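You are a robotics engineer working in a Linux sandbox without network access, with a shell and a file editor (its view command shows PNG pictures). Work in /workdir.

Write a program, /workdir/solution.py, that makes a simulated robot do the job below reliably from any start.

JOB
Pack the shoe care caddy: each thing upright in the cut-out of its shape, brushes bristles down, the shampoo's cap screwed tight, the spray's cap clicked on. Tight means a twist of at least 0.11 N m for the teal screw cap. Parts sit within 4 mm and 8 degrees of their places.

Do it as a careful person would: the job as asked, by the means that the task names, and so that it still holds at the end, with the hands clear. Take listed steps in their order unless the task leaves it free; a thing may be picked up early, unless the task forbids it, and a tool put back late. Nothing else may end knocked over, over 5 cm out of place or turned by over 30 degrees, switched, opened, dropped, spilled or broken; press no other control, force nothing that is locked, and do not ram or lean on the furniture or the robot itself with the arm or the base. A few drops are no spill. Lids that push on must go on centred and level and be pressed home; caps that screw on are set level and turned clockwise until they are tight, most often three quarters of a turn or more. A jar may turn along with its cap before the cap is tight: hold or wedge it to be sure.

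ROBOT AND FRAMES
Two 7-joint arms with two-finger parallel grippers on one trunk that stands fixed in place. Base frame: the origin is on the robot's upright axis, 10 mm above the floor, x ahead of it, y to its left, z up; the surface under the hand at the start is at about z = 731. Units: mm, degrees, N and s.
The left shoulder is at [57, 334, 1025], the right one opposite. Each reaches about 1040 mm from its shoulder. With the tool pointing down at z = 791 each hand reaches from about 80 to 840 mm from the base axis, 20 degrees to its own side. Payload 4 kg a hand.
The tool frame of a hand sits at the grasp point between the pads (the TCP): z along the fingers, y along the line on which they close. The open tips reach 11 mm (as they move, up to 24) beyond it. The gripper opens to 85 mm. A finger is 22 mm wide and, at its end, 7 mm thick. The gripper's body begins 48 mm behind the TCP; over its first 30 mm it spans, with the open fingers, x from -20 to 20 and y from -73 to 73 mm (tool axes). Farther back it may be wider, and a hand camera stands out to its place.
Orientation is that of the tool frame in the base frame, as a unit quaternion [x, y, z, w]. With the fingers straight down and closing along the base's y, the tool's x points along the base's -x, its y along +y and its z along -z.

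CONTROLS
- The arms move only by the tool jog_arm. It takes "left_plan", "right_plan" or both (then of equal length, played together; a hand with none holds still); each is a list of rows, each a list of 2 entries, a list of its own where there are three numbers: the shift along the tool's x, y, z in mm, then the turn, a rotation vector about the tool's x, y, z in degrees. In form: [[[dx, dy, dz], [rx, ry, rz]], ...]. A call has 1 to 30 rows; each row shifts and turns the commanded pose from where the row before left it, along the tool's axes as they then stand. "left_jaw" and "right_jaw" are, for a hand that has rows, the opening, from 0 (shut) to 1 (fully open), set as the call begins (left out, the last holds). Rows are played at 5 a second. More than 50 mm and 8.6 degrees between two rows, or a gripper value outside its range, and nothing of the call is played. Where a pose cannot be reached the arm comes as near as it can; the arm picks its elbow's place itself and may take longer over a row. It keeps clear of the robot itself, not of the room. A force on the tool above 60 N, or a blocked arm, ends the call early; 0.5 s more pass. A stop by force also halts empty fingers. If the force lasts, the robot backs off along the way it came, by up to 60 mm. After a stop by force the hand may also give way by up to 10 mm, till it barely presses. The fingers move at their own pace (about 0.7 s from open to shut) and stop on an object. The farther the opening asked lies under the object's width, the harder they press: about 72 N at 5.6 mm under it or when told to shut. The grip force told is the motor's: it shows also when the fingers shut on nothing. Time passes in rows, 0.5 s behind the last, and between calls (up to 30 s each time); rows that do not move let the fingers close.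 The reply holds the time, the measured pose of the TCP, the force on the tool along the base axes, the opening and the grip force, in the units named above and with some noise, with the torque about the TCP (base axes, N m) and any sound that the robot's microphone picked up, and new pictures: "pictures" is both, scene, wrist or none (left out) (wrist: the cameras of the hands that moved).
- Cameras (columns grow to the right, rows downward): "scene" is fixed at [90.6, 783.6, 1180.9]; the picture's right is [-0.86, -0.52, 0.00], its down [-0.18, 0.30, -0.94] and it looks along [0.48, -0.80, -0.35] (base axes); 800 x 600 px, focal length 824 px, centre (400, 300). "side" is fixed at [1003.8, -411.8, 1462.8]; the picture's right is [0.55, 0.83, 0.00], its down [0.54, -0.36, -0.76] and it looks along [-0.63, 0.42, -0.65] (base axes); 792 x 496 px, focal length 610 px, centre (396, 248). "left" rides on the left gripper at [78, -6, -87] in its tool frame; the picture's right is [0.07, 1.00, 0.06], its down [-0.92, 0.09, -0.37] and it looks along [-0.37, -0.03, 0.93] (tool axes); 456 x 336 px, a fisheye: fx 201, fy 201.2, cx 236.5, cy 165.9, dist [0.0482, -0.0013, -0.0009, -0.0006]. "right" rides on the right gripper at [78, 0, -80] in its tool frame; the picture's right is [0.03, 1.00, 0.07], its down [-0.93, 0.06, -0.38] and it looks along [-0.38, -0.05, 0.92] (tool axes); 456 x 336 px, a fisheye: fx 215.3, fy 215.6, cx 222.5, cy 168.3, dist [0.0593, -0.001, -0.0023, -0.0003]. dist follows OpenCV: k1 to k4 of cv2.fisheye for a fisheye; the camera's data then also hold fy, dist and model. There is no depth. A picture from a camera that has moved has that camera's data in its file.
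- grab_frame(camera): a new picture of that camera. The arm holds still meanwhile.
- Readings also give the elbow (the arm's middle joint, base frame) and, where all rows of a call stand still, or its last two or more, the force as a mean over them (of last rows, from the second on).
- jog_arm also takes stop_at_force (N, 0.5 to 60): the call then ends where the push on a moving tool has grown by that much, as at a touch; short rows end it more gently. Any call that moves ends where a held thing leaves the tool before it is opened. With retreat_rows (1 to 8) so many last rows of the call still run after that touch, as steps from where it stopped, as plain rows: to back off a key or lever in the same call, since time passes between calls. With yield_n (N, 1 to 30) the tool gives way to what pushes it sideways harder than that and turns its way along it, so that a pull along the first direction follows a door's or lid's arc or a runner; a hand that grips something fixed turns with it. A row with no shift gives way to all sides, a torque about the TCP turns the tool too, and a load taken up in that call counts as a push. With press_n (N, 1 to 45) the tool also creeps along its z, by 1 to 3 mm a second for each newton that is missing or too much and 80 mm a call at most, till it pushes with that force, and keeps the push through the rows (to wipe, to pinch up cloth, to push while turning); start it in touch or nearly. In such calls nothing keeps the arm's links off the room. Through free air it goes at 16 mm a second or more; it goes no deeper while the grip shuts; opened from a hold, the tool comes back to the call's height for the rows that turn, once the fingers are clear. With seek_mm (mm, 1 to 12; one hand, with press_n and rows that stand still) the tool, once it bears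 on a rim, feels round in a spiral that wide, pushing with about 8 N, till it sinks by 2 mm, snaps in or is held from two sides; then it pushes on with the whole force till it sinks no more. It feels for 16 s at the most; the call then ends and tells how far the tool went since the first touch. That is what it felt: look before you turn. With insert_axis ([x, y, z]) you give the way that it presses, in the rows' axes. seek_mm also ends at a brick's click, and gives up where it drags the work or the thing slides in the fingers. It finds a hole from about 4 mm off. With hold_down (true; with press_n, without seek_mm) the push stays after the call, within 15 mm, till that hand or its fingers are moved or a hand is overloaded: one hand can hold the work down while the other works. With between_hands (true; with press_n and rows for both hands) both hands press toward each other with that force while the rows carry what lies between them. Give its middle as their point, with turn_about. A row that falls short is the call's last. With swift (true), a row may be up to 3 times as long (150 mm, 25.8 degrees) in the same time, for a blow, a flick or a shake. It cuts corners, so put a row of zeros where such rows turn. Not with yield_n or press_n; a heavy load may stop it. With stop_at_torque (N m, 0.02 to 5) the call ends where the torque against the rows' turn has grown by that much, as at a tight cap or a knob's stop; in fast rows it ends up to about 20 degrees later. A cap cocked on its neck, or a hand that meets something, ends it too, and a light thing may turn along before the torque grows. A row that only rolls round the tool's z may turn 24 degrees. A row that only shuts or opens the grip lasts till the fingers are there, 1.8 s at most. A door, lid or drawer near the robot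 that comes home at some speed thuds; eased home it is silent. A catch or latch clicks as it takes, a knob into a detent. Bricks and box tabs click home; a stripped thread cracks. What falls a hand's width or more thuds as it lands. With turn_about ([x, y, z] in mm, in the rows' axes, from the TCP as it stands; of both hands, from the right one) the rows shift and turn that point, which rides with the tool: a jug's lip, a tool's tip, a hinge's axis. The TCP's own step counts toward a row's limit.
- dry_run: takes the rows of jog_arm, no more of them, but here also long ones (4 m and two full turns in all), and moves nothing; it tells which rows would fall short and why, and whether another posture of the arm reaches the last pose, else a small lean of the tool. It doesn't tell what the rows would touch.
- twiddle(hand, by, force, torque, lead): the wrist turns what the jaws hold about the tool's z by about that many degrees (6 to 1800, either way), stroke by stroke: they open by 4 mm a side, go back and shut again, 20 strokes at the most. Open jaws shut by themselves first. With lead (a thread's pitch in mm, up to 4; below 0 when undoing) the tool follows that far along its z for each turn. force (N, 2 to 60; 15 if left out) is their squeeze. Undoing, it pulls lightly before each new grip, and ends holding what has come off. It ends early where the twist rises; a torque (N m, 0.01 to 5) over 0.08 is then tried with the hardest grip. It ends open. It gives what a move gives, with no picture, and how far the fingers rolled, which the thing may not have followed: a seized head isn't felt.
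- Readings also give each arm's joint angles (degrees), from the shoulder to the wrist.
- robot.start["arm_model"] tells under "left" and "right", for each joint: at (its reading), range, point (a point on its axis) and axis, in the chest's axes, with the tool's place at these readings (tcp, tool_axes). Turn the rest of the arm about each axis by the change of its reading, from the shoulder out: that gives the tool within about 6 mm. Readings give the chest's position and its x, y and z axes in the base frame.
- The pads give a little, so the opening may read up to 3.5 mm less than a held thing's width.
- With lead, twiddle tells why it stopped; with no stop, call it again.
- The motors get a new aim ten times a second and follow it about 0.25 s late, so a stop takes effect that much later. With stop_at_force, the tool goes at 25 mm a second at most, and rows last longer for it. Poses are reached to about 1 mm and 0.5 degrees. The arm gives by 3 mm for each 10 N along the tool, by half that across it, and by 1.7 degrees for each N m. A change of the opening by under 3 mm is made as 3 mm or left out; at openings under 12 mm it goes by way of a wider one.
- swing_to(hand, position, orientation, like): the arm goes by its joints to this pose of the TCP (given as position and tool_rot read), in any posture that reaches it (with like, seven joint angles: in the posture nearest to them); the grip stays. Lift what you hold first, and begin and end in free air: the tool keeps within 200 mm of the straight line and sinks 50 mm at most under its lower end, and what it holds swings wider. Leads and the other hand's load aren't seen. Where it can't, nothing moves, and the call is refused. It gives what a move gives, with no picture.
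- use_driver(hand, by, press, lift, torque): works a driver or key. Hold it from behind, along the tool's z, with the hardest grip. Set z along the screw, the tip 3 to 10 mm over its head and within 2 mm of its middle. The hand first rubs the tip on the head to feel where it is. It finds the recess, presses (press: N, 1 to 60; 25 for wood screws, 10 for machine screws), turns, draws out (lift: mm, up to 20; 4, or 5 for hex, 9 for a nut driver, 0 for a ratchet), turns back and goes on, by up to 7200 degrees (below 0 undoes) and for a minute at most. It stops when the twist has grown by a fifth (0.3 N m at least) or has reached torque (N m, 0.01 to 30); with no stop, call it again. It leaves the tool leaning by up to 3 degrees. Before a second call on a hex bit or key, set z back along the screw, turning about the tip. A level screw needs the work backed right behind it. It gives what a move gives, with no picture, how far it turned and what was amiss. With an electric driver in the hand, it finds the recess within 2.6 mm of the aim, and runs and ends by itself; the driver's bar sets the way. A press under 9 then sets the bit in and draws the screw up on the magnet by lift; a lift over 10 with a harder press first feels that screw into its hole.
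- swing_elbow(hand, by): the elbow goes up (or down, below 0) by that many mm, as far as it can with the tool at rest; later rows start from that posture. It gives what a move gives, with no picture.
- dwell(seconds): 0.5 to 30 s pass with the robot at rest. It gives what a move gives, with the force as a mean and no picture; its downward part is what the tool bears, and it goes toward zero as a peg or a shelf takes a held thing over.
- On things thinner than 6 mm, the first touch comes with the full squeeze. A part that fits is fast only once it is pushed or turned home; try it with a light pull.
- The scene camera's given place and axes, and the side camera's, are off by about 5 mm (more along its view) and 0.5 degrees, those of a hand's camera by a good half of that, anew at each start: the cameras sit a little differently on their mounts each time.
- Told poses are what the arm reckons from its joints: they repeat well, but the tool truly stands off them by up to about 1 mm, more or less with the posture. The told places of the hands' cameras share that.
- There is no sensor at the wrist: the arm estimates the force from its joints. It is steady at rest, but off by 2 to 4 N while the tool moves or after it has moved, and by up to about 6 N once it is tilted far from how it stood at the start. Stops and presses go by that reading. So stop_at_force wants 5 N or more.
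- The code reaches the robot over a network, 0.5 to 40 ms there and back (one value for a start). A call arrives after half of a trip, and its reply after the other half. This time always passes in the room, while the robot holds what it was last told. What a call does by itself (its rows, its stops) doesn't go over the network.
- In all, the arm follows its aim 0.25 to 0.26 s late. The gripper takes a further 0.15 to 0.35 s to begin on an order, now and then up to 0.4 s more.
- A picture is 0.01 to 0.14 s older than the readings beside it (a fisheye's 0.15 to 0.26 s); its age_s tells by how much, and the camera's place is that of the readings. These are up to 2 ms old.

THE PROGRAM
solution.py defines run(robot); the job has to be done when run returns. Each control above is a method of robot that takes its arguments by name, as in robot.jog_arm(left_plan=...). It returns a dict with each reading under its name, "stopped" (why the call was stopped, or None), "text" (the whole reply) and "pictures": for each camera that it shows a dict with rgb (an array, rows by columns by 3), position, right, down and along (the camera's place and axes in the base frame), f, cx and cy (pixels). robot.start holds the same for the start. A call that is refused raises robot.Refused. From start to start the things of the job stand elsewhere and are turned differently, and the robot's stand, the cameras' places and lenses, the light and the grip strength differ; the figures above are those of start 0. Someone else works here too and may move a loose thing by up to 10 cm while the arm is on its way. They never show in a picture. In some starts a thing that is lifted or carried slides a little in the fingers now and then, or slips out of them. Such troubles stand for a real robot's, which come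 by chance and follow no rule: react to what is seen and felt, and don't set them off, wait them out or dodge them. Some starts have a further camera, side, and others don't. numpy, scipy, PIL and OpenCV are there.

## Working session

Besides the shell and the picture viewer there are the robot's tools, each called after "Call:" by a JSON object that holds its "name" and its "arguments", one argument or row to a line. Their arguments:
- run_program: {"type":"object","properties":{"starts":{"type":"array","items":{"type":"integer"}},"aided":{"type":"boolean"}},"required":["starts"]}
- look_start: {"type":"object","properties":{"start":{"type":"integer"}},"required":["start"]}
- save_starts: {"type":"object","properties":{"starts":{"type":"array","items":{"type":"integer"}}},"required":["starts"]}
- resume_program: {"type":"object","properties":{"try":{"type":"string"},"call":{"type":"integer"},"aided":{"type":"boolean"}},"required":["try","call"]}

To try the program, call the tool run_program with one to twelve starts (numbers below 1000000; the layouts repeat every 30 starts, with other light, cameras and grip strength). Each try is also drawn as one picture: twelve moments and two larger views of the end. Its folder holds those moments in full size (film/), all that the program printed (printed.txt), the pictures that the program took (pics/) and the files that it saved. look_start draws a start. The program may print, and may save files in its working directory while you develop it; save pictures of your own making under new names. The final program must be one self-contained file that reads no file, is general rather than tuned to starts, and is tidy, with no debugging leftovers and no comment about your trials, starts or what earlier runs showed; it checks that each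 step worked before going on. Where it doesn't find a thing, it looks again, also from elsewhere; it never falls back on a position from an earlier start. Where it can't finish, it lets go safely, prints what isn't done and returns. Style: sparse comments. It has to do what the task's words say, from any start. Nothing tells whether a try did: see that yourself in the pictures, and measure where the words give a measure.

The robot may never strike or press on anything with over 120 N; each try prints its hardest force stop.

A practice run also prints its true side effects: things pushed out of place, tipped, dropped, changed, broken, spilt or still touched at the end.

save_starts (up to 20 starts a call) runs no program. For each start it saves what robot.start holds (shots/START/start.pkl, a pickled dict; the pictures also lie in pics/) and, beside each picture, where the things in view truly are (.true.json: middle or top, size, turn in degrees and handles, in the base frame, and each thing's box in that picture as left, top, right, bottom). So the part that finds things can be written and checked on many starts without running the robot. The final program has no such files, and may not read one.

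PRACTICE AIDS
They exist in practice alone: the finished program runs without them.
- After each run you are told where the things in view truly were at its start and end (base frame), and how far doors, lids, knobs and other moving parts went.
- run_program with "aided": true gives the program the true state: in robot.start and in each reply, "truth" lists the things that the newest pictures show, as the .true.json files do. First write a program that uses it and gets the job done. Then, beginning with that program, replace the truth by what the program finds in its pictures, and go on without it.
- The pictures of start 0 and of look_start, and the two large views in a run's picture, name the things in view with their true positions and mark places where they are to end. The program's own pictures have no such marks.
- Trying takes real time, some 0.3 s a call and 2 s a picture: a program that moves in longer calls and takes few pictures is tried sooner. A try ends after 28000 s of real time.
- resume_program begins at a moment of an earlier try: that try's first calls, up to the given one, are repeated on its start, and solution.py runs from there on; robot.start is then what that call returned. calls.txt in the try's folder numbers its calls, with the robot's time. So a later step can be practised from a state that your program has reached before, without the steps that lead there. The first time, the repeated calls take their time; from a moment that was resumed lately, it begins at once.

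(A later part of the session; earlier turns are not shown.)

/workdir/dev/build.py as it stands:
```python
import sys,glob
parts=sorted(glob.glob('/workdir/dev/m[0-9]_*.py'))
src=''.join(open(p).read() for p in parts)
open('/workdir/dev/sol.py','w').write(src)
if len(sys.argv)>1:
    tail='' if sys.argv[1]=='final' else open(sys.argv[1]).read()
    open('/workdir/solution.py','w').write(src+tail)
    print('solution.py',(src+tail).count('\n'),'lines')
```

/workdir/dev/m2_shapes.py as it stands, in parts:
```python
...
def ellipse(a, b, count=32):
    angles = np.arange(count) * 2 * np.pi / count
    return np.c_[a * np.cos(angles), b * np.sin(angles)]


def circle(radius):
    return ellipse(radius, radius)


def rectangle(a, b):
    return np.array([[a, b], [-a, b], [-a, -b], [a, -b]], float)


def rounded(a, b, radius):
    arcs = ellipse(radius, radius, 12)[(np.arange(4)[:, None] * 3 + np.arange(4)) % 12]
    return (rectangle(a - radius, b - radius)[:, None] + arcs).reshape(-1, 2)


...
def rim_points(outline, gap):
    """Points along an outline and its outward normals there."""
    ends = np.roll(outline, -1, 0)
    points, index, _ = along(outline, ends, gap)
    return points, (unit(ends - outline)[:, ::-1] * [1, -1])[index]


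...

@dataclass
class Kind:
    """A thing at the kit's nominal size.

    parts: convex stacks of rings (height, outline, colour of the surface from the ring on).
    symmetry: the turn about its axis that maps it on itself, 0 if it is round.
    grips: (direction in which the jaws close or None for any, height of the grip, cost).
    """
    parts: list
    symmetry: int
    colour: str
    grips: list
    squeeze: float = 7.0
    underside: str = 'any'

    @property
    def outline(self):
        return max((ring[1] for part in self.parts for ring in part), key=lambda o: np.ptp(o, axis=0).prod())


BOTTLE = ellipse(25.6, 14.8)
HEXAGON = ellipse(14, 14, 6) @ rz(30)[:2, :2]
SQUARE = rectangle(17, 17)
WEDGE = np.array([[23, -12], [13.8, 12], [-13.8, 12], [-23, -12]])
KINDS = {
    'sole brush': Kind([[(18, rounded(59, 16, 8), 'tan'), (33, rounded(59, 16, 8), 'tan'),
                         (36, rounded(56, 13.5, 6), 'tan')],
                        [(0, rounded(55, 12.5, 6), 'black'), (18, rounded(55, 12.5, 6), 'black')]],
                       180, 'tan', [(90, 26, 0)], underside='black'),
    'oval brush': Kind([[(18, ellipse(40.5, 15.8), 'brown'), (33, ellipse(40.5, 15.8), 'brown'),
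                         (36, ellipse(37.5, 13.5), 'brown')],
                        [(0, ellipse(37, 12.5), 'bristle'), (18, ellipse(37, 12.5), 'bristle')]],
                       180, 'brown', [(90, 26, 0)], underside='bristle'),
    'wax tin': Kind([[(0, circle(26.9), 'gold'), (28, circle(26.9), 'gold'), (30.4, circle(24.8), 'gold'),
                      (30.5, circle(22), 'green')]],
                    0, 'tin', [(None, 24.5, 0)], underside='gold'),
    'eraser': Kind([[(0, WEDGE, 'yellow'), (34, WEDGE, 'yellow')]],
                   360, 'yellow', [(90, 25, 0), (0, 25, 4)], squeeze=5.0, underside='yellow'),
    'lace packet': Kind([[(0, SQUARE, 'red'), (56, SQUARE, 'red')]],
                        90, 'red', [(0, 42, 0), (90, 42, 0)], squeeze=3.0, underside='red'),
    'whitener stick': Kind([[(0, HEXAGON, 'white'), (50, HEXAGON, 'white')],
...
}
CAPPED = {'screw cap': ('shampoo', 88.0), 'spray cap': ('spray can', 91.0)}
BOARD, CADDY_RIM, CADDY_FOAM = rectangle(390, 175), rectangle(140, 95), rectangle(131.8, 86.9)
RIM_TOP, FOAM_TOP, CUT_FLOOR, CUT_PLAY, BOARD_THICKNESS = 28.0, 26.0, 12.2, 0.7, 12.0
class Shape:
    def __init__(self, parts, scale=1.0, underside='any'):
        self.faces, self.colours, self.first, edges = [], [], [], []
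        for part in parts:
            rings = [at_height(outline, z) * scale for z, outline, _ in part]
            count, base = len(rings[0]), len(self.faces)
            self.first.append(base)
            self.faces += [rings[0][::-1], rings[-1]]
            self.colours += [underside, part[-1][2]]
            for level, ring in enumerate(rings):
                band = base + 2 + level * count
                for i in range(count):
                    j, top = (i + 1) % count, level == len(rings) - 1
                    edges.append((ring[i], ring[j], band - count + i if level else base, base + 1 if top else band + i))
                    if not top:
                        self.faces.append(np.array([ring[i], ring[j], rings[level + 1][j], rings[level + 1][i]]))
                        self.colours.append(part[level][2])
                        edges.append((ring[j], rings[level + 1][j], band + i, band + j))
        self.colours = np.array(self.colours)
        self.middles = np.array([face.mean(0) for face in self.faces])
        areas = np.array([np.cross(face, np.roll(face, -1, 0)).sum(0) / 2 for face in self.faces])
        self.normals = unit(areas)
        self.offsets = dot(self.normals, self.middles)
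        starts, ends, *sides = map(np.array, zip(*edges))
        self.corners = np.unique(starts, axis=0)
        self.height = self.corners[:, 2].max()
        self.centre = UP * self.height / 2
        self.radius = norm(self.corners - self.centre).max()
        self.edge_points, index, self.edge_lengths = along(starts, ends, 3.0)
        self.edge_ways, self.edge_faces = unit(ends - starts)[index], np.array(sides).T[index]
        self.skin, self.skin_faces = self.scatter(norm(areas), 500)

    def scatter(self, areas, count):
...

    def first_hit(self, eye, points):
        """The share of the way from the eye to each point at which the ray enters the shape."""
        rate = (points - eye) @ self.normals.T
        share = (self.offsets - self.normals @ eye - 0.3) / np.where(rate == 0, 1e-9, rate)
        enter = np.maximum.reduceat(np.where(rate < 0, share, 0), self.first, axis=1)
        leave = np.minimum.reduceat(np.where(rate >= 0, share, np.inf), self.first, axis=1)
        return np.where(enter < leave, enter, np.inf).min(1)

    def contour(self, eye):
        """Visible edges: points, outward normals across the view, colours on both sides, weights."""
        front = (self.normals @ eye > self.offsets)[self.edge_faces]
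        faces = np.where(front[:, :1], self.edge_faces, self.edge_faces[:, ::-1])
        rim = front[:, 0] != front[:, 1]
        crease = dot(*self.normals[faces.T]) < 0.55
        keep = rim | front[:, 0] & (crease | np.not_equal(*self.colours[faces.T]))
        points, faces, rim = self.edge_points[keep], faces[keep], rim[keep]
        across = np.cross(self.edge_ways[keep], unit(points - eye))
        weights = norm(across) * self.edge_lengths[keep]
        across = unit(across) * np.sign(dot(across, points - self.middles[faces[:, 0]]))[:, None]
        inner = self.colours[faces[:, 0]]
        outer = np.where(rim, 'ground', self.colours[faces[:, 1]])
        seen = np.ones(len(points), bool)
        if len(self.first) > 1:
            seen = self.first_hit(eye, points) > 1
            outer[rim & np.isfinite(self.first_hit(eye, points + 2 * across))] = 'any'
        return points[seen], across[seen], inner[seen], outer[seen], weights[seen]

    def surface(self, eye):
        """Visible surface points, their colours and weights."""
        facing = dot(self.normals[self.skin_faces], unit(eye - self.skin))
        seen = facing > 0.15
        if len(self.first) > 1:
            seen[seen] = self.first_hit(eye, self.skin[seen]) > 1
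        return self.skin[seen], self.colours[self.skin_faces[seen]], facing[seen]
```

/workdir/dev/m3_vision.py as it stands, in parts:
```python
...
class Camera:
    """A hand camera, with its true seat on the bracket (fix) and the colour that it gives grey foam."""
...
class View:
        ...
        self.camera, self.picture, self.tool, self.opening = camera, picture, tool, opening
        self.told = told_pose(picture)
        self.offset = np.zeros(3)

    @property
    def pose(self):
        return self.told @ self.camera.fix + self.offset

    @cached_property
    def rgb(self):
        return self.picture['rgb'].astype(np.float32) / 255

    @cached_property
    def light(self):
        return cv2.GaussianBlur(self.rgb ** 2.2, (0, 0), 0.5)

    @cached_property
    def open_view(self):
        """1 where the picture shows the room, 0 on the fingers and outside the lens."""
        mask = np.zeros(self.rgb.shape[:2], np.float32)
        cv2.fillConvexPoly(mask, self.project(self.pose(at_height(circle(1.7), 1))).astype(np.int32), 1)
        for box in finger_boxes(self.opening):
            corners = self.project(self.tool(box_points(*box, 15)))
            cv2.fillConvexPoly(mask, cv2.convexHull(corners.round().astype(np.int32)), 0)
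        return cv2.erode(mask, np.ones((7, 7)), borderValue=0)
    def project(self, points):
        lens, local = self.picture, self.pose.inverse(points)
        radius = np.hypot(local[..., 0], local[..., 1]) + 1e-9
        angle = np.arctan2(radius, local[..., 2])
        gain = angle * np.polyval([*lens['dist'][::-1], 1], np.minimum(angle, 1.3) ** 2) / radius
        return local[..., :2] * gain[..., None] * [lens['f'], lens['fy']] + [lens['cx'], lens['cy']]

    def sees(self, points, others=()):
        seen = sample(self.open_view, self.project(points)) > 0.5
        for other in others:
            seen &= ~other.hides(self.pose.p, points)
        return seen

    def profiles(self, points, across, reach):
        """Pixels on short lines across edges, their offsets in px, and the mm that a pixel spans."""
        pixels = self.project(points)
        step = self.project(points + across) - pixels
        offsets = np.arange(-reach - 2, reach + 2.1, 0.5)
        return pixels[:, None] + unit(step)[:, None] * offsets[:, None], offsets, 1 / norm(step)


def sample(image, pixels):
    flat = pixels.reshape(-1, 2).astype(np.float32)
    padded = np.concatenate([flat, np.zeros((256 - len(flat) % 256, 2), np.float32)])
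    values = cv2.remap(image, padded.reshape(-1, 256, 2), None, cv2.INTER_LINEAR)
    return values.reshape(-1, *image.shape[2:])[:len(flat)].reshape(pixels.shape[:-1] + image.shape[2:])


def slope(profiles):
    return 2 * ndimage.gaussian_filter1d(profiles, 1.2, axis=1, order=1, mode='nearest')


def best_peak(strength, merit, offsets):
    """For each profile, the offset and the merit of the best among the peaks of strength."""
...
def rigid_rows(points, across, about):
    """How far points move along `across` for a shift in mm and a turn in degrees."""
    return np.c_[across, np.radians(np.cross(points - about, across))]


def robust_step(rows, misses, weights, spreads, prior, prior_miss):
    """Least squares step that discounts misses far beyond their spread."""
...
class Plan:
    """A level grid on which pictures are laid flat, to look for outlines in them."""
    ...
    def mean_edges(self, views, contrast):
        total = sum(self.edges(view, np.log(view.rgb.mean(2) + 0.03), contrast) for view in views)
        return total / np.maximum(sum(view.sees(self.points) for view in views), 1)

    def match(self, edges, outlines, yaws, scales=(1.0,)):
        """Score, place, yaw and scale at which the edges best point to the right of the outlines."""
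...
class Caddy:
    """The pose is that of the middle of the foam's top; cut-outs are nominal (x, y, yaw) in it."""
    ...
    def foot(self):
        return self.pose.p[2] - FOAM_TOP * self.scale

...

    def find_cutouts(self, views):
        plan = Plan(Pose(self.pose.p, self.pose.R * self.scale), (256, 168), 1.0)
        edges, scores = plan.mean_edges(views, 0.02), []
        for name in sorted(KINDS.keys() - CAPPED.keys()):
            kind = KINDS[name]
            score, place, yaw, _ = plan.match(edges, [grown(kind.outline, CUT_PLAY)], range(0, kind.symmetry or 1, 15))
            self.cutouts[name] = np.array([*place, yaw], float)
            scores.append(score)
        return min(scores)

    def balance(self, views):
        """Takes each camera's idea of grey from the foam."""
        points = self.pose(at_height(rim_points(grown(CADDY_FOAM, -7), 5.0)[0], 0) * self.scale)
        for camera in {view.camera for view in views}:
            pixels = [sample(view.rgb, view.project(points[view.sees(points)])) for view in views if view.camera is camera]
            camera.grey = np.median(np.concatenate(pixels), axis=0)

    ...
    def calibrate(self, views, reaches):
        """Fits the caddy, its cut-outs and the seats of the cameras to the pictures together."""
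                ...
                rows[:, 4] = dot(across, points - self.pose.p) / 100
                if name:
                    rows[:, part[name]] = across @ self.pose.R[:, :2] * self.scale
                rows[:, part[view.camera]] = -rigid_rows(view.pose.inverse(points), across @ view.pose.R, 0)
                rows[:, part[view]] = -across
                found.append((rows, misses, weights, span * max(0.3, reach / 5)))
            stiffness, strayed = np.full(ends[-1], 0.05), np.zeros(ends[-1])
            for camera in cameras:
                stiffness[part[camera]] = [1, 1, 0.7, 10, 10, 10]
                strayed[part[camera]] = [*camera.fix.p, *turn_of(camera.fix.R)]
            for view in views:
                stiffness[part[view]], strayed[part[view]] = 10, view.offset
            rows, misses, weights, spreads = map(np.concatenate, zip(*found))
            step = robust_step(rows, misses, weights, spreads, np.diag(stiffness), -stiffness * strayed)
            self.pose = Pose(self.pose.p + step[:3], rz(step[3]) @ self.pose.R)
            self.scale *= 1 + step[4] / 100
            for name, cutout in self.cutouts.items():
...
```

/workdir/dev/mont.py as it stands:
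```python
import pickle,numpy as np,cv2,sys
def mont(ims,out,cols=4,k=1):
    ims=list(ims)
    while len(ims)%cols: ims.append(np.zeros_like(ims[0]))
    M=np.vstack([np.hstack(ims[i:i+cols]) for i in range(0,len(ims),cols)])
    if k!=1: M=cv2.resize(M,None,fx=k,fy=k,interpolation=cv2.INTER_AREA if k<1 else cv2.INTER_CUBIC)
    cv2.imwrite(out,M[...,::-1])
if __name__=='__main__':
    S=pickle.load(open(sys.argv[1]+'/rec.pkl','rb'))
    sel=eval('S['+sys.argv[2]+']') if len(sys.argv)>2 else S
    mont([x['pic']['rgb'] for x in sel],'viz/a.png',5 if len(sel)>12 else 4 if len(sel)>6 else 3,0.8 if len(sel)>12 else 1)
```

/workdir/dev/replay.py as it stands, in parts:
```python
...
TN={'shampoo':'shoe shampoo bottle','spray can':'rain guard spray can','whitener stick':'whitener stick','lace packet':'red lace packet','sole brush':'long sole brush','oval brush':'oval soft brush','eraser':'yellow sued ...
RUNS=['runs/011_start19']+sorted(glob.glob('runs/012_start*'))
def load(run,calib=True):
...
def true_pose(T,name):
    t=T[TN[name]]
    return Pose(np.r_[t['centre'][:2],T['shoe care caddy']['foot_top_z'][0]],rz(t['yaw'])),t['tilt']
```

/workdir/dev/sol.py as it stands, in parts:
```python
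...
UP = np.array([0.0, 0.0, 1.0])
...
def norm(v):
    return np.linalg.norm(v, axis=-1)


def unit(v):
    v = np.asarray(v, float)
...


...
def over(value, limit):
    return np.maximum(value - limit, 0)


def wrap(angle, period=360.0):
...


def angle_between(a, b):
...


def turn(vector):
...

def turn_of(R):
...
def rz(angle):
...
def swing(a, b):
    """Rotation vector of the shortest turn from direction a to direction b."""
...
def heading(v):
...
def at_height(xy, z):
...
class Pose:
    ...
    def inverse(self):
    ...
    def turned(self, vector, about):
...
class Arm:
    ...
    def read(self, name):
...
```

```bash
cd /workdir && python - <<'EOF'
s=open('dev/m2_shapes.py').read()
a=s.index('@dataclass\nclass Kind');b=s.index('CAPPED =')
s=s[:a]+'''@dataclass
class Kind:
    """A thing at the kit's nominal size.

    parts: convex stacks of rings (height, outline, colour of the surface from the ring on).
    symmetry: the turn about its axis that maps it on itself, 0 if it is round.
    mark: the colours by which it is spotted, and their height on it.
    grips: (direction in which the jaws close or None for any, height of the grip, cost).
    """
    parts: list
    symmetry: int
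    mark: tuple
    grips: list
    squeeze: float = 7.0

    @property
    def outline(self):
        return max((ring[1] for part in self.parts for ring in part), key=lambda o: np.ptp(o, axis=0).prod())


# Hue and its tolerance; saturation where the colour begins, is sure and ends; least and most brightness (foam: 1).
COLOURS = {
    'any': (0, 89, -9, -8, 9, -9, 9),
    'tan': (62, 8, 0.04, 0.10, 0.21, 0.3, 2.5),
    'brown': (46, 13, 0.02, 0.07, 0.27, 0.1, 1.1),
    'yellow': (78, 8, 0.06, 0.14, 0.32, 0.3, 2.5),
    'red': (29, 9, 0.06, 0.20, 1, 0.15, 2),
    'orange': (61, 13, 0.08, 0.19, 1, 0.1, 2.5),
    'label': (65, 25, -0.005, 0.012, 0.07, 0.4, 3),
    'teal': (-158, 10, 0.03, 0.11, 1, 0.1, 2),
    'white': (56, 15, -0.003, 0.012, 0.045, 0.42, 3),
    'steel': (56, 15, -0.035, -0.01, 0.045, 0.42, 3),
    'gold': (80, 16, 0.03, 0.08, 0.3, 0.08, 2),
    'green': (155, 15, 0.02, 0.07, 0.3, 0.3, 1.6),
    'blue': (-117, 9, 0.08, 0.14, 1, 0.1, 1.5),
    'black': (-107, 45, -0.06, -0.03, 0.06, -1, 0.2),
    'bristle': (69, 20, 0, 0.03, 0.1, 0.03, 1.1),
}
COLOUR_TABLE = np.array(list(COLOURS.values()), np.float32)
COLOUR_INDEX = {name: i for i, name in enumerate(COLOURS)}
ANY, GROUND = COLOUR_INDEX['any'], -1

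BOTTLE = ellipse(25.6, 14.8)
HEXAGON = ellipse(14, 14, 6) @ rz(30)[:2, :2]
SQUARE = rectangle(17, 17)
WEDGE = np.array([[23, -12], [13.8, 12], [-13.8, 12], [-23, -12]])
KINDS = {
    'sole brush': Kind([[(18, rounded(59, 16, 8), 'tan'), (33, rounded(59, 16, 8), 'tan'),
                         (36, rounded(56, 13.5, 6), 'tan')],
                        [(0, rounded(55, 12.5, 6), 'black'), (18, rounded(55, 12.5, 6), 'black')]],
                       180, (['tan'], 27), [(90, 26, 0)]),
    'oval brush': Kind([[(18, ellipse(40.5, 15.8), 'brown'), (33, ellipse(40.5, 15.8), 'brown'),
                         (36, ellipse(37.5, 13.5), 'brown')],
                        [(0, ellipse(37, 12.5), 'bristle'), (18, ellipse(37, 12.5), 'bristle')]],
                       180, (['brown'], 27), [(90, 26, 0)]),
    'wax tin': Kind([[(0, circle(26.9), 'gold'), (28, circle(26.9), 'gold'), (30.4, circle(24.8), 'gold'),
                      (30.5, circle(22), 'green')]],
                    0, (['green', 'gold'], 15), [(None, 24.5, 0)]),
    'eraser': Kind([[(0, WEDGE, 'yellow'), (34, WEDGE, 'yellow')]],
                   360, (['yellow'], 17), [(90, 25, 0), (0, 25, 4)], squeeze=5.0),
    'lace packet': Kind([[(0, SQUARE, 'red'), (56, SQUARE, 'red')]],
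                        90, (['red'], 28), [(0, 42, 0), (90, 42, 0)], squeeze=3.0),
    'whitener stick': Kind([[(0, HEXAGON, 'white'), (50, HEXAGON, 'white')],
                            [(50, circle(11.4), 'teal'), (74, circle(11.4), 'teal'), (78, circle(10), 'teal')]],
                           60, (['teal'], 64), [(a, 42, 0 if a % 60 == 0 else 4) for a in range(0, 180, 30)]),
    'shampoo': Kind([[(0, BOTTLE, 'orange'), (21.5, BOTTLE, 'label'), (70, BOTTLE, 'orange'), (73, BOTTLE, 'orange'),
                      (83, BOTTLE * 0.85, 'orange'), (88, BOTTLE * 0.62, 'orange')],
                     [(88, circle(8.7), 'orange'), (100, circle(8.7), 'orange')]],
                    180, (['orange'], 80), [(90, 62, 0), (0, 62, 3)]),
    'screw cap': Kind([[(0, circle(12.8), 'teal'), (18, circle(12.8), 'teal')]],
                      0, (['teal'], 9), [(None, 11.5, 0)]),
    'spray can': Kind([[(0, circle(20), 'blue'), (87, circle(20), 'steel'), (92, circle(17), 'steel')],
                       [(92, circle(17), 'steel'), (99, circle(17), 'steel'), (106, circle(7), 'steel')],
                       [(106, circle(6), 'white'), (115, circle(6), 'white')]],
                      0, (['blue'], 45), [(None, 75, 0)]),
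    'spray cap': Kind([[(0, circle(20.4), 'white'), (28.5, circle(20.4), 'white'), (30, circle(19), 'white')]],
                      0, (['white'], 15), [(None, 18, 0)], squeeze=5.0),
}
'''+s[b:]
s=s.replace("def __init__(self, parts, scale=1.0, underside='any'):","def __init__(self, parts, scale):").replace("[underside, part[-1][2]]","[part[0][2], part[-1][2]]")
s=s.replace("self.colours = np.array(self.colours)","self.colours = np.array([COLOUR_INDEX[name] for name in self.colours])")
s=s.replace("np.where(rim, 'ground',","np.where(rim, GROUND,").replace("2 * across))] = 'any'","2 * across))] = ANY")
open('dev/m2_shapes.py','w').write(s)
s=open('dev/m3_vision.py').read()
s=s.replace('''    @cached_property
    def open_view''','''    @cached_property
    def tone(self):
        """Red against green, yellow against blue and brightness, freed of the camera's colour cast."""
        r, g, b = cv2.split(cv2.GaussianBlur(self.rgb, (0, 0), 0.7) / self.camera.grey)
        total = r + g + b
        return cv2.merge([(r - g) / (total + 0.3), ((r + g) / 2 - b) / (total + 0.3), total / 3])

    @cached_property
    def open_view''')
s=s.replace('''def slope(''','''def ramp(value, zero, one):
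    return np.clip((value - zero) / (one - zero), 0, 1)


def likeness(tone, colour):
    hue, tolerance, begins, sure, ends, least, most = np.moveaxis(COLOUR_TABLE[colour], -1, 0)
    chroma = (tone[..., 0] + 1j * tone[..., 1]) * np.exp(-1j * np.radians(hue))
    width = 0.004 + np.maximum(np.abs(chroma.real), 0.02) * np.tan(np.radians(tolerance))
    return (ramp(chroma.real, begins, sure) * ramp(chroma.real, ends * 1.3, ends) * ramp(np.abs(chroma.imag), 2 * width, width)
            * ramp(tone[..., 2], least - 0.1, least) * ramp(tone[..., 2], most * 1.6, most))


def slope(''')
open('dev/m3_vision.py','w').write(s)
EOF
cat > dev/m4_things.py <<'EOF'


# ---------------------------------------------------------------- things

@lru_cache(maxsize=None)
def shape_of(name, scale):
    return Shape(KINDS[name].parts, scale)


@lru_cache(maxsize=None)
def resting_sides(name):
    """Directions in the thing's own frame that can point down while it rests; the first is its foot."""
    kind = KINDS[name]
    sides = rim_points(kind.outline, 1000)[1] if len(kind.outline) <= 6 else ellipse(1, 1, 4 if kind.symmetry else 360)
    return np.array([-UP, UP, *at_height(sides, 0)])


class Thing:
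    def __init__(self, name, scale, pose):
        self.name, self.scale, self.pose = name, scale, pose
        self.kind, self.shape = KINDS[name], shape_of(name, scale)
        self.score = 0.0

    def at(self, pose):
        return Thing(self.name, self.scale, pose)

    @property
    def centre(self):
        return self.pose(self.shape.centre)

    @property
    def corners(self):
        return self.pose(self.shape.corners)

    def hides(self, eye, points):
        hidden = norm(np.cross(unit(points - eye), self.centre - eye)) < self.shape.radius
        if hidden.any():
            hidden[hidden] = self.shape.first_hit(self.pose.inverse(eye), self.pose.inverse(points[hidden])) < 1
        return hidden

    def surface_match(self, view, others):
        points, colours, weights = self.shape.surface(self.pose.inverse(view.pose.p))
        points = self.pose(points)
        weights = weights * view.sees(points, others)
        return np.array([likeness(sample(view.tone, view.project(points)), colours) @ weights, weights.sum()])

    def trace(self, view, reach, others):
        """Looks across the expected edges, within `reach` mm, for steps with the right colours."""
        points, across, inner, outer, weights = self.shape.contour(self.pose.inverse(view.pose.p))
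        points, across = self.pose(points), across @ self.pose.R.T
        reach = max(round(2 * reach * view.picture['f'] / norm(self.centre - view.pose.p)) / 2, 1.5)
        pixels, offsets, span = view.profiles(points, across, reach)
        tone, light = sample(view.tone, pixels), sample(view.light, pixels)
        inside, outside = likeness(tone, inner[:, None]), likeness(tone, outer[:, None])
        outside[outer == GROUND] = 1 - 0.7 * inside[outer == GROUND]
        strength = norm(slope(light))
        contrast = (strength / (light.mean(2) + 0.004) ** 0.55 / view.camera.grey.mean()) ** 2
        merit = contrast / (contrast + 0.005) * (0.15 + 0.85 * np.roll(inside, 3, 1) * np.roll(outside, -4, 1))
        offset, merit = best_peak(strength, merit * (1 - 0.3 * (offsets / reach) ** 2), offsets)
        return points, across, offset * span, merit, weights * view.sees(points, others) / 3, span

    def rate(self, views, others=()):
        """How well the pictures bear the pose out, from 0 to 1."""
        _, _, misses, merit, weights, span = map(np.concatenate, zip(*[self.trace(v, 2.0, others) for v in views]))
        edges = (merit * np.exp(-misses ** 2 / (span ** 2 + 1))) @ weights / max(weights.sum(), 5)
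        matched, total = sum(self.surface_match(view, others) for view in views)
        self.score = float(np.sqrt(edges * matched / max(total, 5)))
        return self.score

    def fit(self, views, reaches, others=(), slack=(50, 50, 50, 50, 50, 50), axes=np.eye(3)):
        """Moves the pose onto the edges; slack is how far it may well be off along and about the axes."""
        prior = np.kron(np.eye(2), axes.T) / np.array(slack)[:, None]
        first_centre, first_turn = self.centre, self.pose.R
        for reach in reaches:
            found = map(np.concatenate, zip(*[self.trace(view, reach, others) for view in views]))
            points, across, misses, merit, weights, span = found
            strayed = np.r_[self.centre - first_centre, turn_of(self.pose.R @ first_turn.T)]
            damping = np.diag([3 / reach] * 3 + [1.5 / reach] * 3)
            no_spin = np.r_[0, 0, 0, self.pose.R[:, 2]] * (self.kind.symmetry == 0)
            step = robust_step(rigid_rows(points, across, self.centre), misses, merit * weights / 4,
                               np.maximum(0.3 * span + 0.15, reach / 4), np.vstack([prior, damping, no_spin]),
                               np.r_[-prior @ strayed, np.zeros(7)])
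            self.pose = self.pose.turned(step[3:], self.centre) + step[:3]
        return self


class Scene:
    """What is known of the work place, and the pictures that it was learnt from."""

    def __init__(self, caddy, views):
        self.caddy, self.views, self.things = caddy, views, {}
        self.find_board()

    @property
    def scale(self):
        return self.caddy.scale

    def find_board(self):
        frame = Pose(at_height(self.caddy.pose.p, self.caddy.foot), np.eye(3))
        plan = Plan(frame, (192, 256), 5.0)
        edges = plan.mean_edges(self.views, 0.03)
        yaw = plan.match(edges, [BOARD], range(0, 180, 2), self.scale * np.linspace(0.92, 1.08, 7))[2]
        sizes = self.scale * np.array(list(product(np.linspace(0.9, 1.1, 11), repeat=2)))
        fits = [plan.match(edges, [BOARD * size], yaw + np.arange(-2, 3)) for size in sizes]
        best = np.argmax([fit[0] for fit in fits])
        self.board = Pose(frame(at_height(fits[best][1], 0)), rz(fits[best][2]))
        self.board_half = BOARD[0] * sizes[best]

    def off_board(self, points):
        return (np.abs(self.board.inverse(points)[..., :2]) - self.board_half).max(-1)

    def off_caddy(self, points):
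        return (np.abs(self.caddy.pose.inverse(points)[..., :2]) - CADDY_RIM[0] * self.scale).max(-1)

    def ground(self, points):
        level = self.caddy.foot - BOARD_THICKNESS * self.scale * (self.off_board(points) > 0)
        return np.where(self.off_caddy(points) < 0, self.caddy.pose.p[2], level)

    def around(self, thing):
        return [self.caddy, *(other for other in self.things.values() if other.name != thing.name)]

    def best_views(self, point, views, count, others=()):
        """Near pictures that show the point from different sides."""
        probes = point + 25 * np.concatenate([np.eye(3), -np.eye(3)[:2]])
        worth = np.array([view.sees(probes, others).mean() ** 3 / norm(view.pose.p - point) for view in views])
        ways, chosen = np.array([view.pose.p - point for view in views]), []
        while len(chosen) < count and worth.max() > 1e-4:
            best = worth.argmax()
            chosen.append(views[best])
            worth *= np.clip(angle_between(ways, ways[best]) / 40, 0.25, 1)
            worth[best] = 0
        return chosen

    def spots(self, name, views, count):
        """Places where the thing's colours show in all the pictures at once."""
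        plan = Plan(self.board, np.ceil((self.board_half + 130) / 3).astype(int), 6.0)
        heights = np.arange(9, max(KINDS[name].mark[1], 20) + 12, 9) * self.scale
        points = plan.points[:, :, None] + UP * ((self.ground(plan.points) - self.caddy.foot)[..., None] + heights)[..., None]
        total, weight = np.zeros((2, *points.shape[:3]))
        for view in views:
            pixels = view.project(points)
            trust = sample(view.open_view, pixels) * (300 / norm(points - view.pose.p)) ** 2
            mask = np.max([likeness(view.tone, COLOUR_INDEX[colour]) for colour in KINDS[name].mark[0]], axis=0)
            total, weight = total + trust * sample(mask, pixels), weight + trust
        votes = (total / (weight + 0.3)) ** 2
        votes = ndimage.gaussian_filter(votes, (1.5, 1.5, 0.7)) - 0.7 * ndimage.gaussian_filter(votes, (7, 7, 0.7))
        best, found = votes.max(2) * (1 - ramp(self.off_board(plan.points), 0, 250)), []
        while len(found) < count and best.max() > 0.03:
            cell = np.unravel_index(best.argmax(), best.shape)
            found.append(points[cell][votes[cell].argmax()])
            best[norm(plan.points - plan.points[cell]) < 45] = 0
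        return found

    def rest(self, thing):
        """The thing laid flat on the side that is nearest to being down."""
        sides = resting_sides(thing.name) @ thing.pose.R.T
        tip = swing(sides[sides[:, 2].argmin()], -UP)
        return thing.at(thing.pose.turned(tip, thing.centre)), norm(tip)

    def settle(self, thing, views, reaches=(4, 3, 2)):
        """The pose after a free fit, or level on the ground where the pictures allow that as well."""
        others = self.around(thing)
        free = thing.at(thing.pose).fit(views, reaches, others)
        level, tip = self.rest(free)
        free.rate(views, others)
        if tip > 14:
            return free
        drop = self.ground(level.centre) - level.corners[:, 2].min()
        level.pose += UP * drop * (abs(drop) < 5)
        level.fit(views, (3, 2), others, (50, 50, 0.3, 0.01, 0.01, 50)).rate(views, others)
        return level if level.score > free.score - 0.05 else free

    def guesses(self, name, spot):
        kind, sides = KINDS[name], resting_sides(name)
        distinct = 2 + max((len(sides) - 2) * kind.symmetry // 360, 1)
        for side in sides[:distinct]:
            group = []
            for yaw in range(0, (kind.symmetry or 1) if side[2] else 360, 20):
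                R = rz(yaw) @ (turn([180, 0, 0]) if side[2] > 0 else turn(swing(side, -UP)))
                thing = Thing(name, self.scale, Pose(spot - R[:, 2] * kind.mark[1] * self.scale, R))
                thing.pose += UP * (self.ground(thing.centre) - thing.corners[:, 2].min())
                group.append(thing)
            yield group

    def identify(self, name, spot, views):
        """The pose near a spot that best explains the pictures."""
        others = self.around(Thing(name, self.scale, None))
        views, found = self.best_views(spot, views, 5, others), []
        for group in self.guesses(name, spot) if views else ():
            matches = np.array([sum(thing.surface_match(view, others) for view in views[:3]) for thing in group])
            matches = matches[:, 0] / np.maximum(matches[:, 1], 5)
            tried = [group[i] for i in np.argsort(-matches)[:4] if matches[i] > 0.2]
            for thing in tried:
                thing.fit(views[:3], (12, 9, 6, 4), others, (50, 50, 8, 8, 8, 50)).rate(views[:3], others)
            if tried:
                found.append(self.settle(max(tried, key=lambda thing: thing.score), views))
                if found[0].score > 0.7 and found[0].pose.tilt < 1:
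                    break
        return max(found, key=self.belief, default=None)

    def belief(self, thing):
        """The score, less what speaks against the pose."""
        lift = thing.corners[:, 2].min() - self.ground(thing.corners).min()
        clash = max((other.shape.holds(other.pose.inverse(thing.pose(thing.shape.skin))).mean()
                     for other in self.around(thing)[1:]), default=0)
        return (thing.score - 0.04 * (thing.pose.tilt > 45) - 0.03 * (thing.pose.tilt > 135) - clash
                - over(self.off_board(thing.centre), 40) / 800 - over(abs(lift - 5), 12) / 60)

    def search(self, name, views):
        found = []
        for spot in self.spots(name, views, 8):
            found += filter(None, [self.identify(name, spot, views)])
            if found and self.belief(found[-1]) > 0.7:
                break
        return max(found, key=self.belief, default=None)
EOF
python - <<'EOF'
s=open('/workdir/dev/m2_shapes.py').read()
s=s.replace('''    def first_hit(''','''    def holds(self, points):
        outside = np.maximum.reduceat(points @ self.normals.T - self.offsets, self.first, axis=1)
        return outside.min(1) < 1.0

    def first_hit(''').replace("self.scatter(norm(areas), 500)","self.scatter(norm(areas), 300)")
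open('/workdir/dev/m2_shapes.py','w').write(s)
s=open('/workdir/dev/m3_vision.py').read()
s=s.replace('''    def find_cutouts(''','''    def hides(self, eye, points):
        """Whether the way from the eye to these points passes down through the caddy's top."""
        eye, points = self.pose.inverse(eye), self.pose.inverse(points)
        through = eye + (points - eye) * (eye[2] / np.maximum(eye[2] - points[:, 2:], 1e-9))
        return (points[:, 2] < 0) & (np.abs(through[:, :2]) < CADDY_RIM[0] * self.scale).all(1)

    def find_cutouts(''')
open('/workdir/dev/m3_vision.py','w').write(s)
EOF
python dev/build.py
cat >> dev/replay.py <<'EOF'
def err(th,T):
    t=T[TN[th.name]];c=th.corners
    mid=th.centre
    return '%-15s sc %.2f d %s tilt %3.0f/%-3.0f yaw %5.1f'%(th.name,th.score,(mid-t['centre']).round(1),th.pose.tilt,t['tilt'],wrap(heading(th.pose.R[:,0])-t['yaw'],th.kind.symmetry) if th.kind.symmetry and t['tilt']<45 else 0)
def crop(v,things,centre,half=75,n=300):
    uv=v.project(centre); k=n/2/(half*v.picture['f']/norm(centre-v.pose.p))
    M=np.array([[k,0,n/2-k*uv[0]],[0,k,n/2-k*uv[1]]])
    im=cv2.warpAffine(v.picture['rgb'],M,(n,n),flags=cv2.INTER_CUBIC)
    im=(255*(im/255)**.8).astype(np.uint8)
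    for th in things:
        for q in v.project(th.pose(th.shape.contour(th.pose.inverse(v.pose.p))[0]))*k+M[:,2]:
            cv2.circle(im,tuple((q*16).round().astype(int)),8,(255,0,255),-1,cv2.LINE_AA,4)
    return im
EOF
cat > dev/t_find.py <<'EOF'
from replay import *
for run in [r for r in RUNS if len(sys.argv)<2 or r.split('start')[1] in sys.argv[1:]]:
    views,cad,T,s=load(run)
    t=time.time();sc=Scene(cad,views[:18]);b=T['care kit work board']
    print(run,'board',sc.board.p[:2]-b['centre'][:2],sc.board_half*2-b['size'][:2],wrap(heading(sc.board.R[:,0])-b['yaw'],180),'%.1fs'%(time.time()-t))
    for name in ['lace packet','shampoo','whitener stick','sole brush','eraser','wax tin','oval brush','screw cap','spray can','spray cap']:
        t=time.time();th=sc.search(name,sc.views)
        if th: sc.things[name]=th
        print('  ',err(th,T) if th else name+' none','%.1fs'%(time.time()-t))
EOF
export OMP_NUM_THREADS=1 OPENBLAS_NUM_THREADS=1; python dev/t_find.py 110 19
```

```text
runs/011_start19 board [ 0.13 -2.68] [-0.88 -0.72] -1.0 0.7s
   lace packet     sc 0.80 d [ 0.7 -0.4  0.6] tilt   0/0   yaw   0.4 0.2s
   shampoo         sc 0.58 d [ 1.  -0.3  0.5] tilt   0/0   yaw  -1.6 3.7s
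   whitener stick  sc 0.50 d [-0.1 -0.1  0.2] tilt  90/90  yaw   0.0 0.6s
   sole brush      sc 0.53 d [ -2.1 -22.1   0.5] tilt   0/0   yaw   0.1 3.0s
   eraser          sc 0.72 d [1.4 0.2 0.8] tilt 180/0   yaw -179.1 4.9s
   wax tin         sc 0.53 d [ 0.2 -1.1  4.3] tilt  16/26  yaw   0.0 1.6s
   oval brush      sc 0.44 d [ 0.6 -0.6  0.6] tilt   0/0   yaw  -0.3 3.4s
   screw cap       sc 0.75 d [ 0.9 -0.  -0.3] tilt   0/0   yaw   0.0 0.1s
   spray can       sc 0.36 d [-0.2 23.5  0.9] tilt  90/90  yaw   0.0 1.1s
   spray cap       sc 0.75 d [ 0.  -0.7  0.6] tilt   0/0   yaw   0.0 0.2s
runs/012_start110 board [ 1.48 -3.59] [-2.08 -1.11] 0.0 0.7s
   lace packet     sc 0.79 d [-0.1  0.1  1.1] tilt   0/0   yaw  -0.8 0.2s
   shampoo         sc 0.66 d [-0.4 -0.6  1.5] tilt   0/0   yaw  -1.8 4.1s
   whitener stick  sc 0.64 d [-0.1 -0.9  1.9] tilt   0/0   yaw  -0.7 0.6s
   sole brush      sc 0.48 d [26.7 11.7  1.1] tilt   0/0   yaw   0.7 2.7s
   eraser          sc 0.52 d [-0.5  0.1  1.1] tilt   0/0   yaw  -0.0 5.0s
   wax tin         sc 0.72 d [0.7 0.5 1.5] tilt   0/0   yaw   0.0 0.2s
   oval brush      sc 0.67 d [-0.4 -0.5  1.5] tilt   0/0   yaw  -0.4 4.2s
   screw cap       sc 0.71 d [ 0.8 -0.8  1.4] tilt   0/0   yaw   0.0 0.1s
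   spray can       sc 0.60 d [0.8 0.8 2. ] tilt   0/0   yaw   0.0 1.3s
   spray cap       sc 0.75 d [1.2 0.1 2.1] tilt   0/0   yaw   0.0 0.2s
```

```bash
cd /workdir && export OMP_NUM_THREADS=1 OPENBLAS_NUM_THREADS=1; sed -i 's/\[1, 1, 0.7, 10, 10, 10\]/[1, 1, 0.5, 10, 10, 10]/' dev/m3_vision.py; python dev/build.py; cat >> dev/replay.py <<'EOF'
def load20():
    S=[x for x in pickle.load(open('runs/005_start20/shots.pkl','rb')) if x['cam']!='scene']
    cams={s:Camera(None) for s in ('left','right')}
    V=[View(cams[x['cam']],x['pic'],Pose(np.array(x['state'][x['cam']+'_position']),Rotation.from_quat(x['state'][x['cam']+'_tool_rot']).as_matrix()),85.) for x in S]
    T=S[-1]['truth']; c=T['shoe care caddy']; s=842/780
    cad=Caddy(Pose(np.r_[c['centre'][:2],c['foot_top_z'][0]+26*s],rz(c['yaw'])),s)
    cad.calibrate(V,(8,5,3,2)); cad.find_cutouts(V); cad.calibrate(V,(3,2,2,1.5)); cad.balance(V)
    return V,[x['tag'] for x in S],cad,T
EOF
cat > dev/t_over.py <<'EOF'
from replay import *
V,tags,cad,T=load20();ims=[]
for name in sys.argv[1:]:
    vs=[v for v,t in zip(V,tags) if t==TN[name]]
    th=Thing(name,cad.scale,true_pose(T,name)[0]); th.pose.p[2]=cad.foot
    th.fit(vs,(4,3,2,2),(),(50,50,.1,.01,.01,50)).rate(vs); print(err(th,T))
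    ims+=[crop(v,[th],th.centre,th.shape.radius*1.12,450) for v in vs]
mont(ims,'viz/a.png',4)
EOF
python dev/t_over.py shampoo 'spray can' 'whitener stick'
```

```text
shampoo         sc 0.62 d [-0.2 -0.   0.3] tilt   0/0   yaw  -1.3
spray can       sc 0.61 d [ 0.3 -0.7  0.4] tilt   0/0   yaw   0.0
whitener stick  sc 0.68 d [-0.2  0.   0.4] tilt   0/0   yaw   0.1
```

View /workdir/viz/a.png

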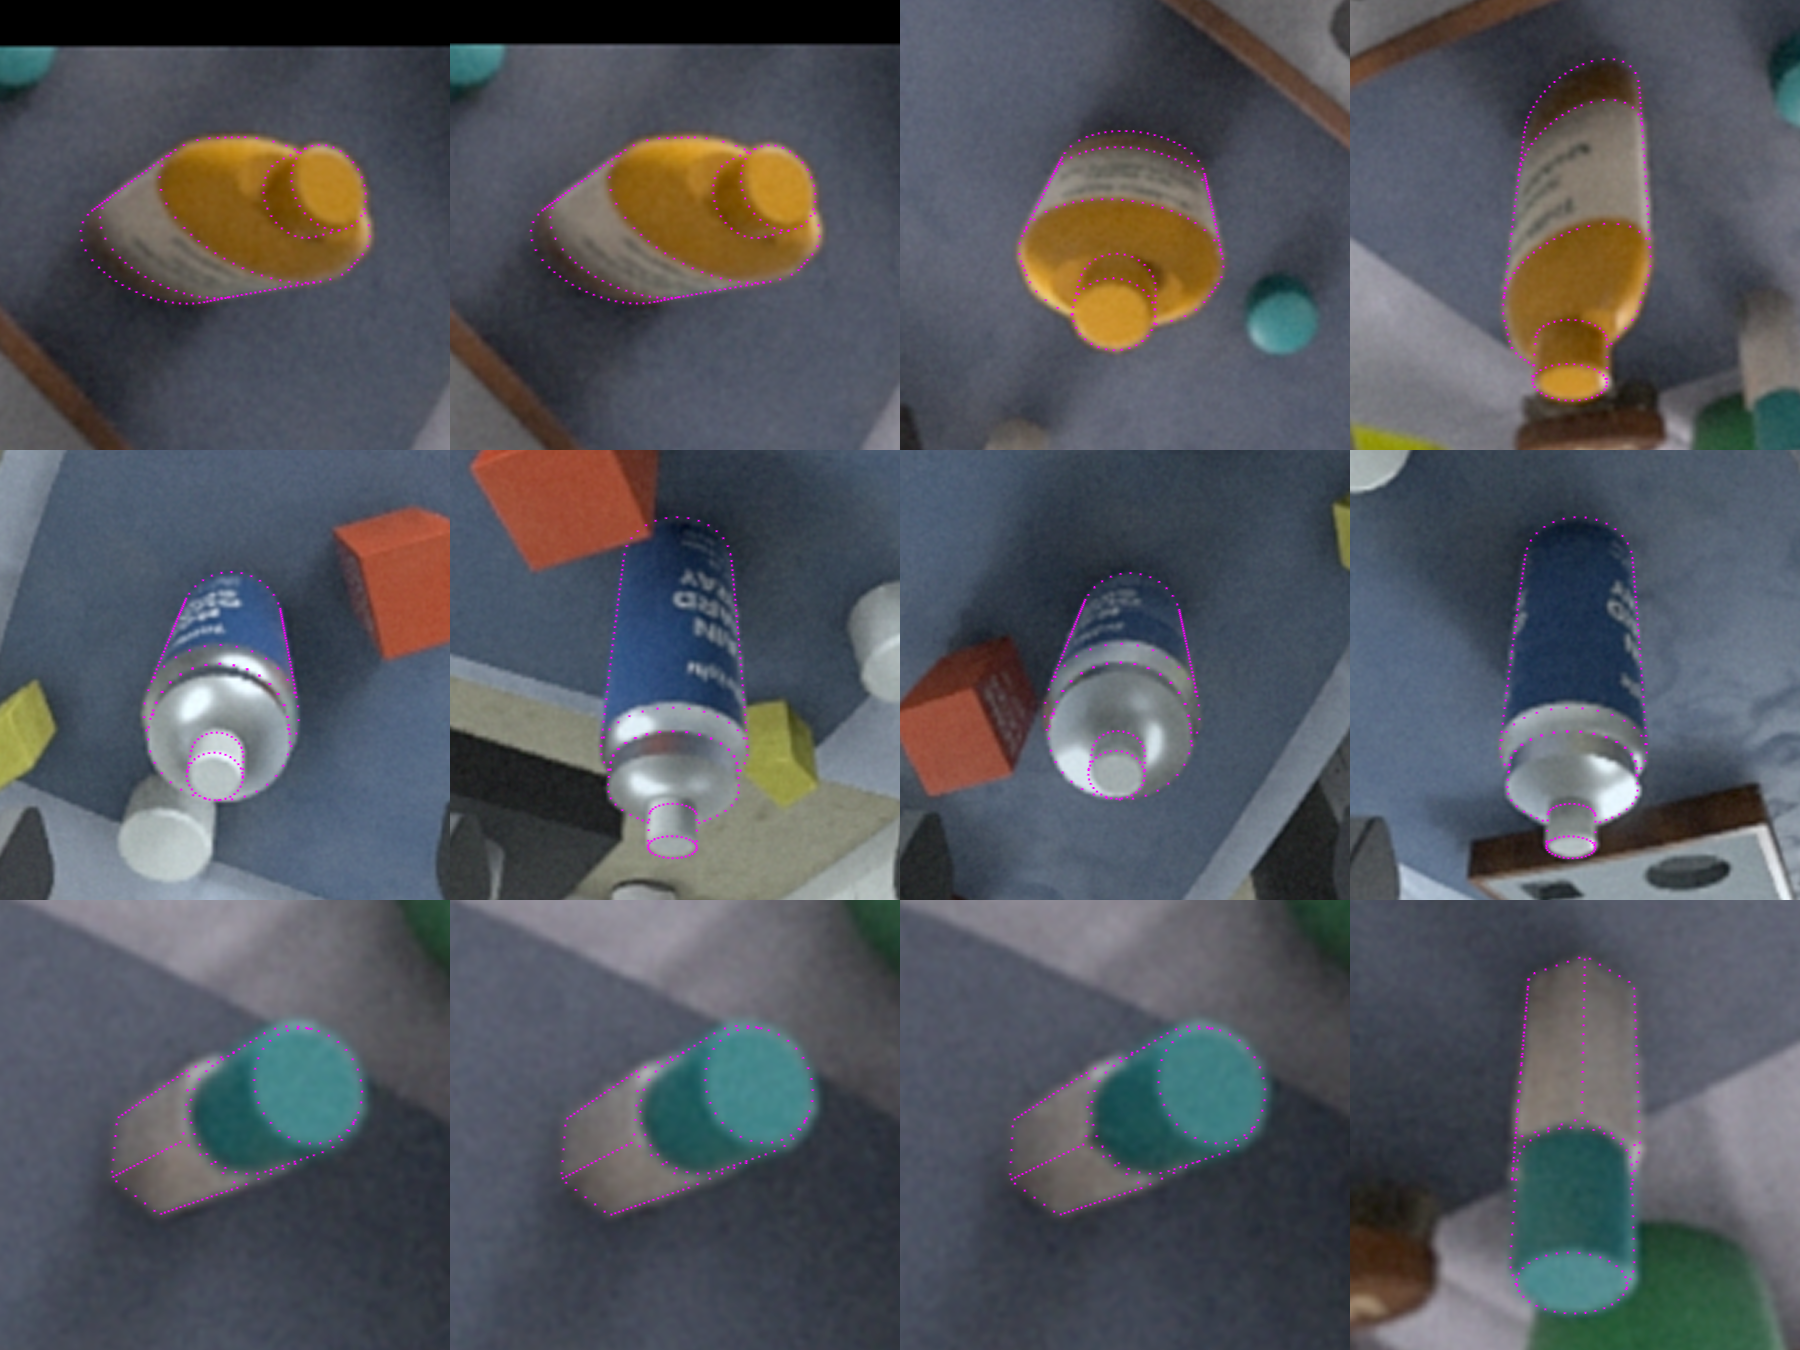

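```bash
cd /workdir && export OMP_NUM_THREADS=1 OPENBLAS_NUM_THREADS=1; sed -i 's/,450) for v in vs\]/,300) for v in vs[1:]]/; s/a.png.,4)/a.png'"'"',6)/' dev/t_over.py; python dev/t_over.py 'sole brush' 'oval brush' 'wax tin' eraser 'lace packet' 'screw cap' 'spray cap'; cat > dev/t_odd.py <<'EOF'
from replay import *
ims=[]
for run in RUNS:
    views,cad,T,s=load(run)
    for name in KINDS:
        if T[TN[name]]['tilt']>5 and 'start109' not in run and 'start119' not in run:
            c=np.array(T[TN[name]]['centre'],float)
            ims+=[crop(v,[],c,shape_of(name,1.0).radius*1.3,200) for v in Scene.best_views(None,c,views,4)]
mont(ims,'viz/b.png',8)
EOF
python dev/t_odd.py
```

```text
sole brush      sc 0.66 d [ 0.3  0.4 -0.3] tilt   0/0   yaw   0.6
oval brush      sc 0.74 d [-0.5  0.3 -0.3] tilt   0/0   yaw  -0.6
wax tin         sc 0.77 d [ 0.3  0.3 -0.2] tilt   0/0   yaw   0.0
eraser          sc 0.81 d [-0.4 -0.3 -0.4] tilt   0/0   yaw   0.2
lace packet     sc 0.63 d [-0.  -0.6 -0.5] tilt   0/0   yaw  -0.1
screw cap       sc 0.75 d [ 0.2  0.7 -0. ] tilt   0/0   yaw   0.0
spray cap       sc 0.76 d [ 0.8 -0.6  0.4] tilt   0/0   yaw   0.0
```

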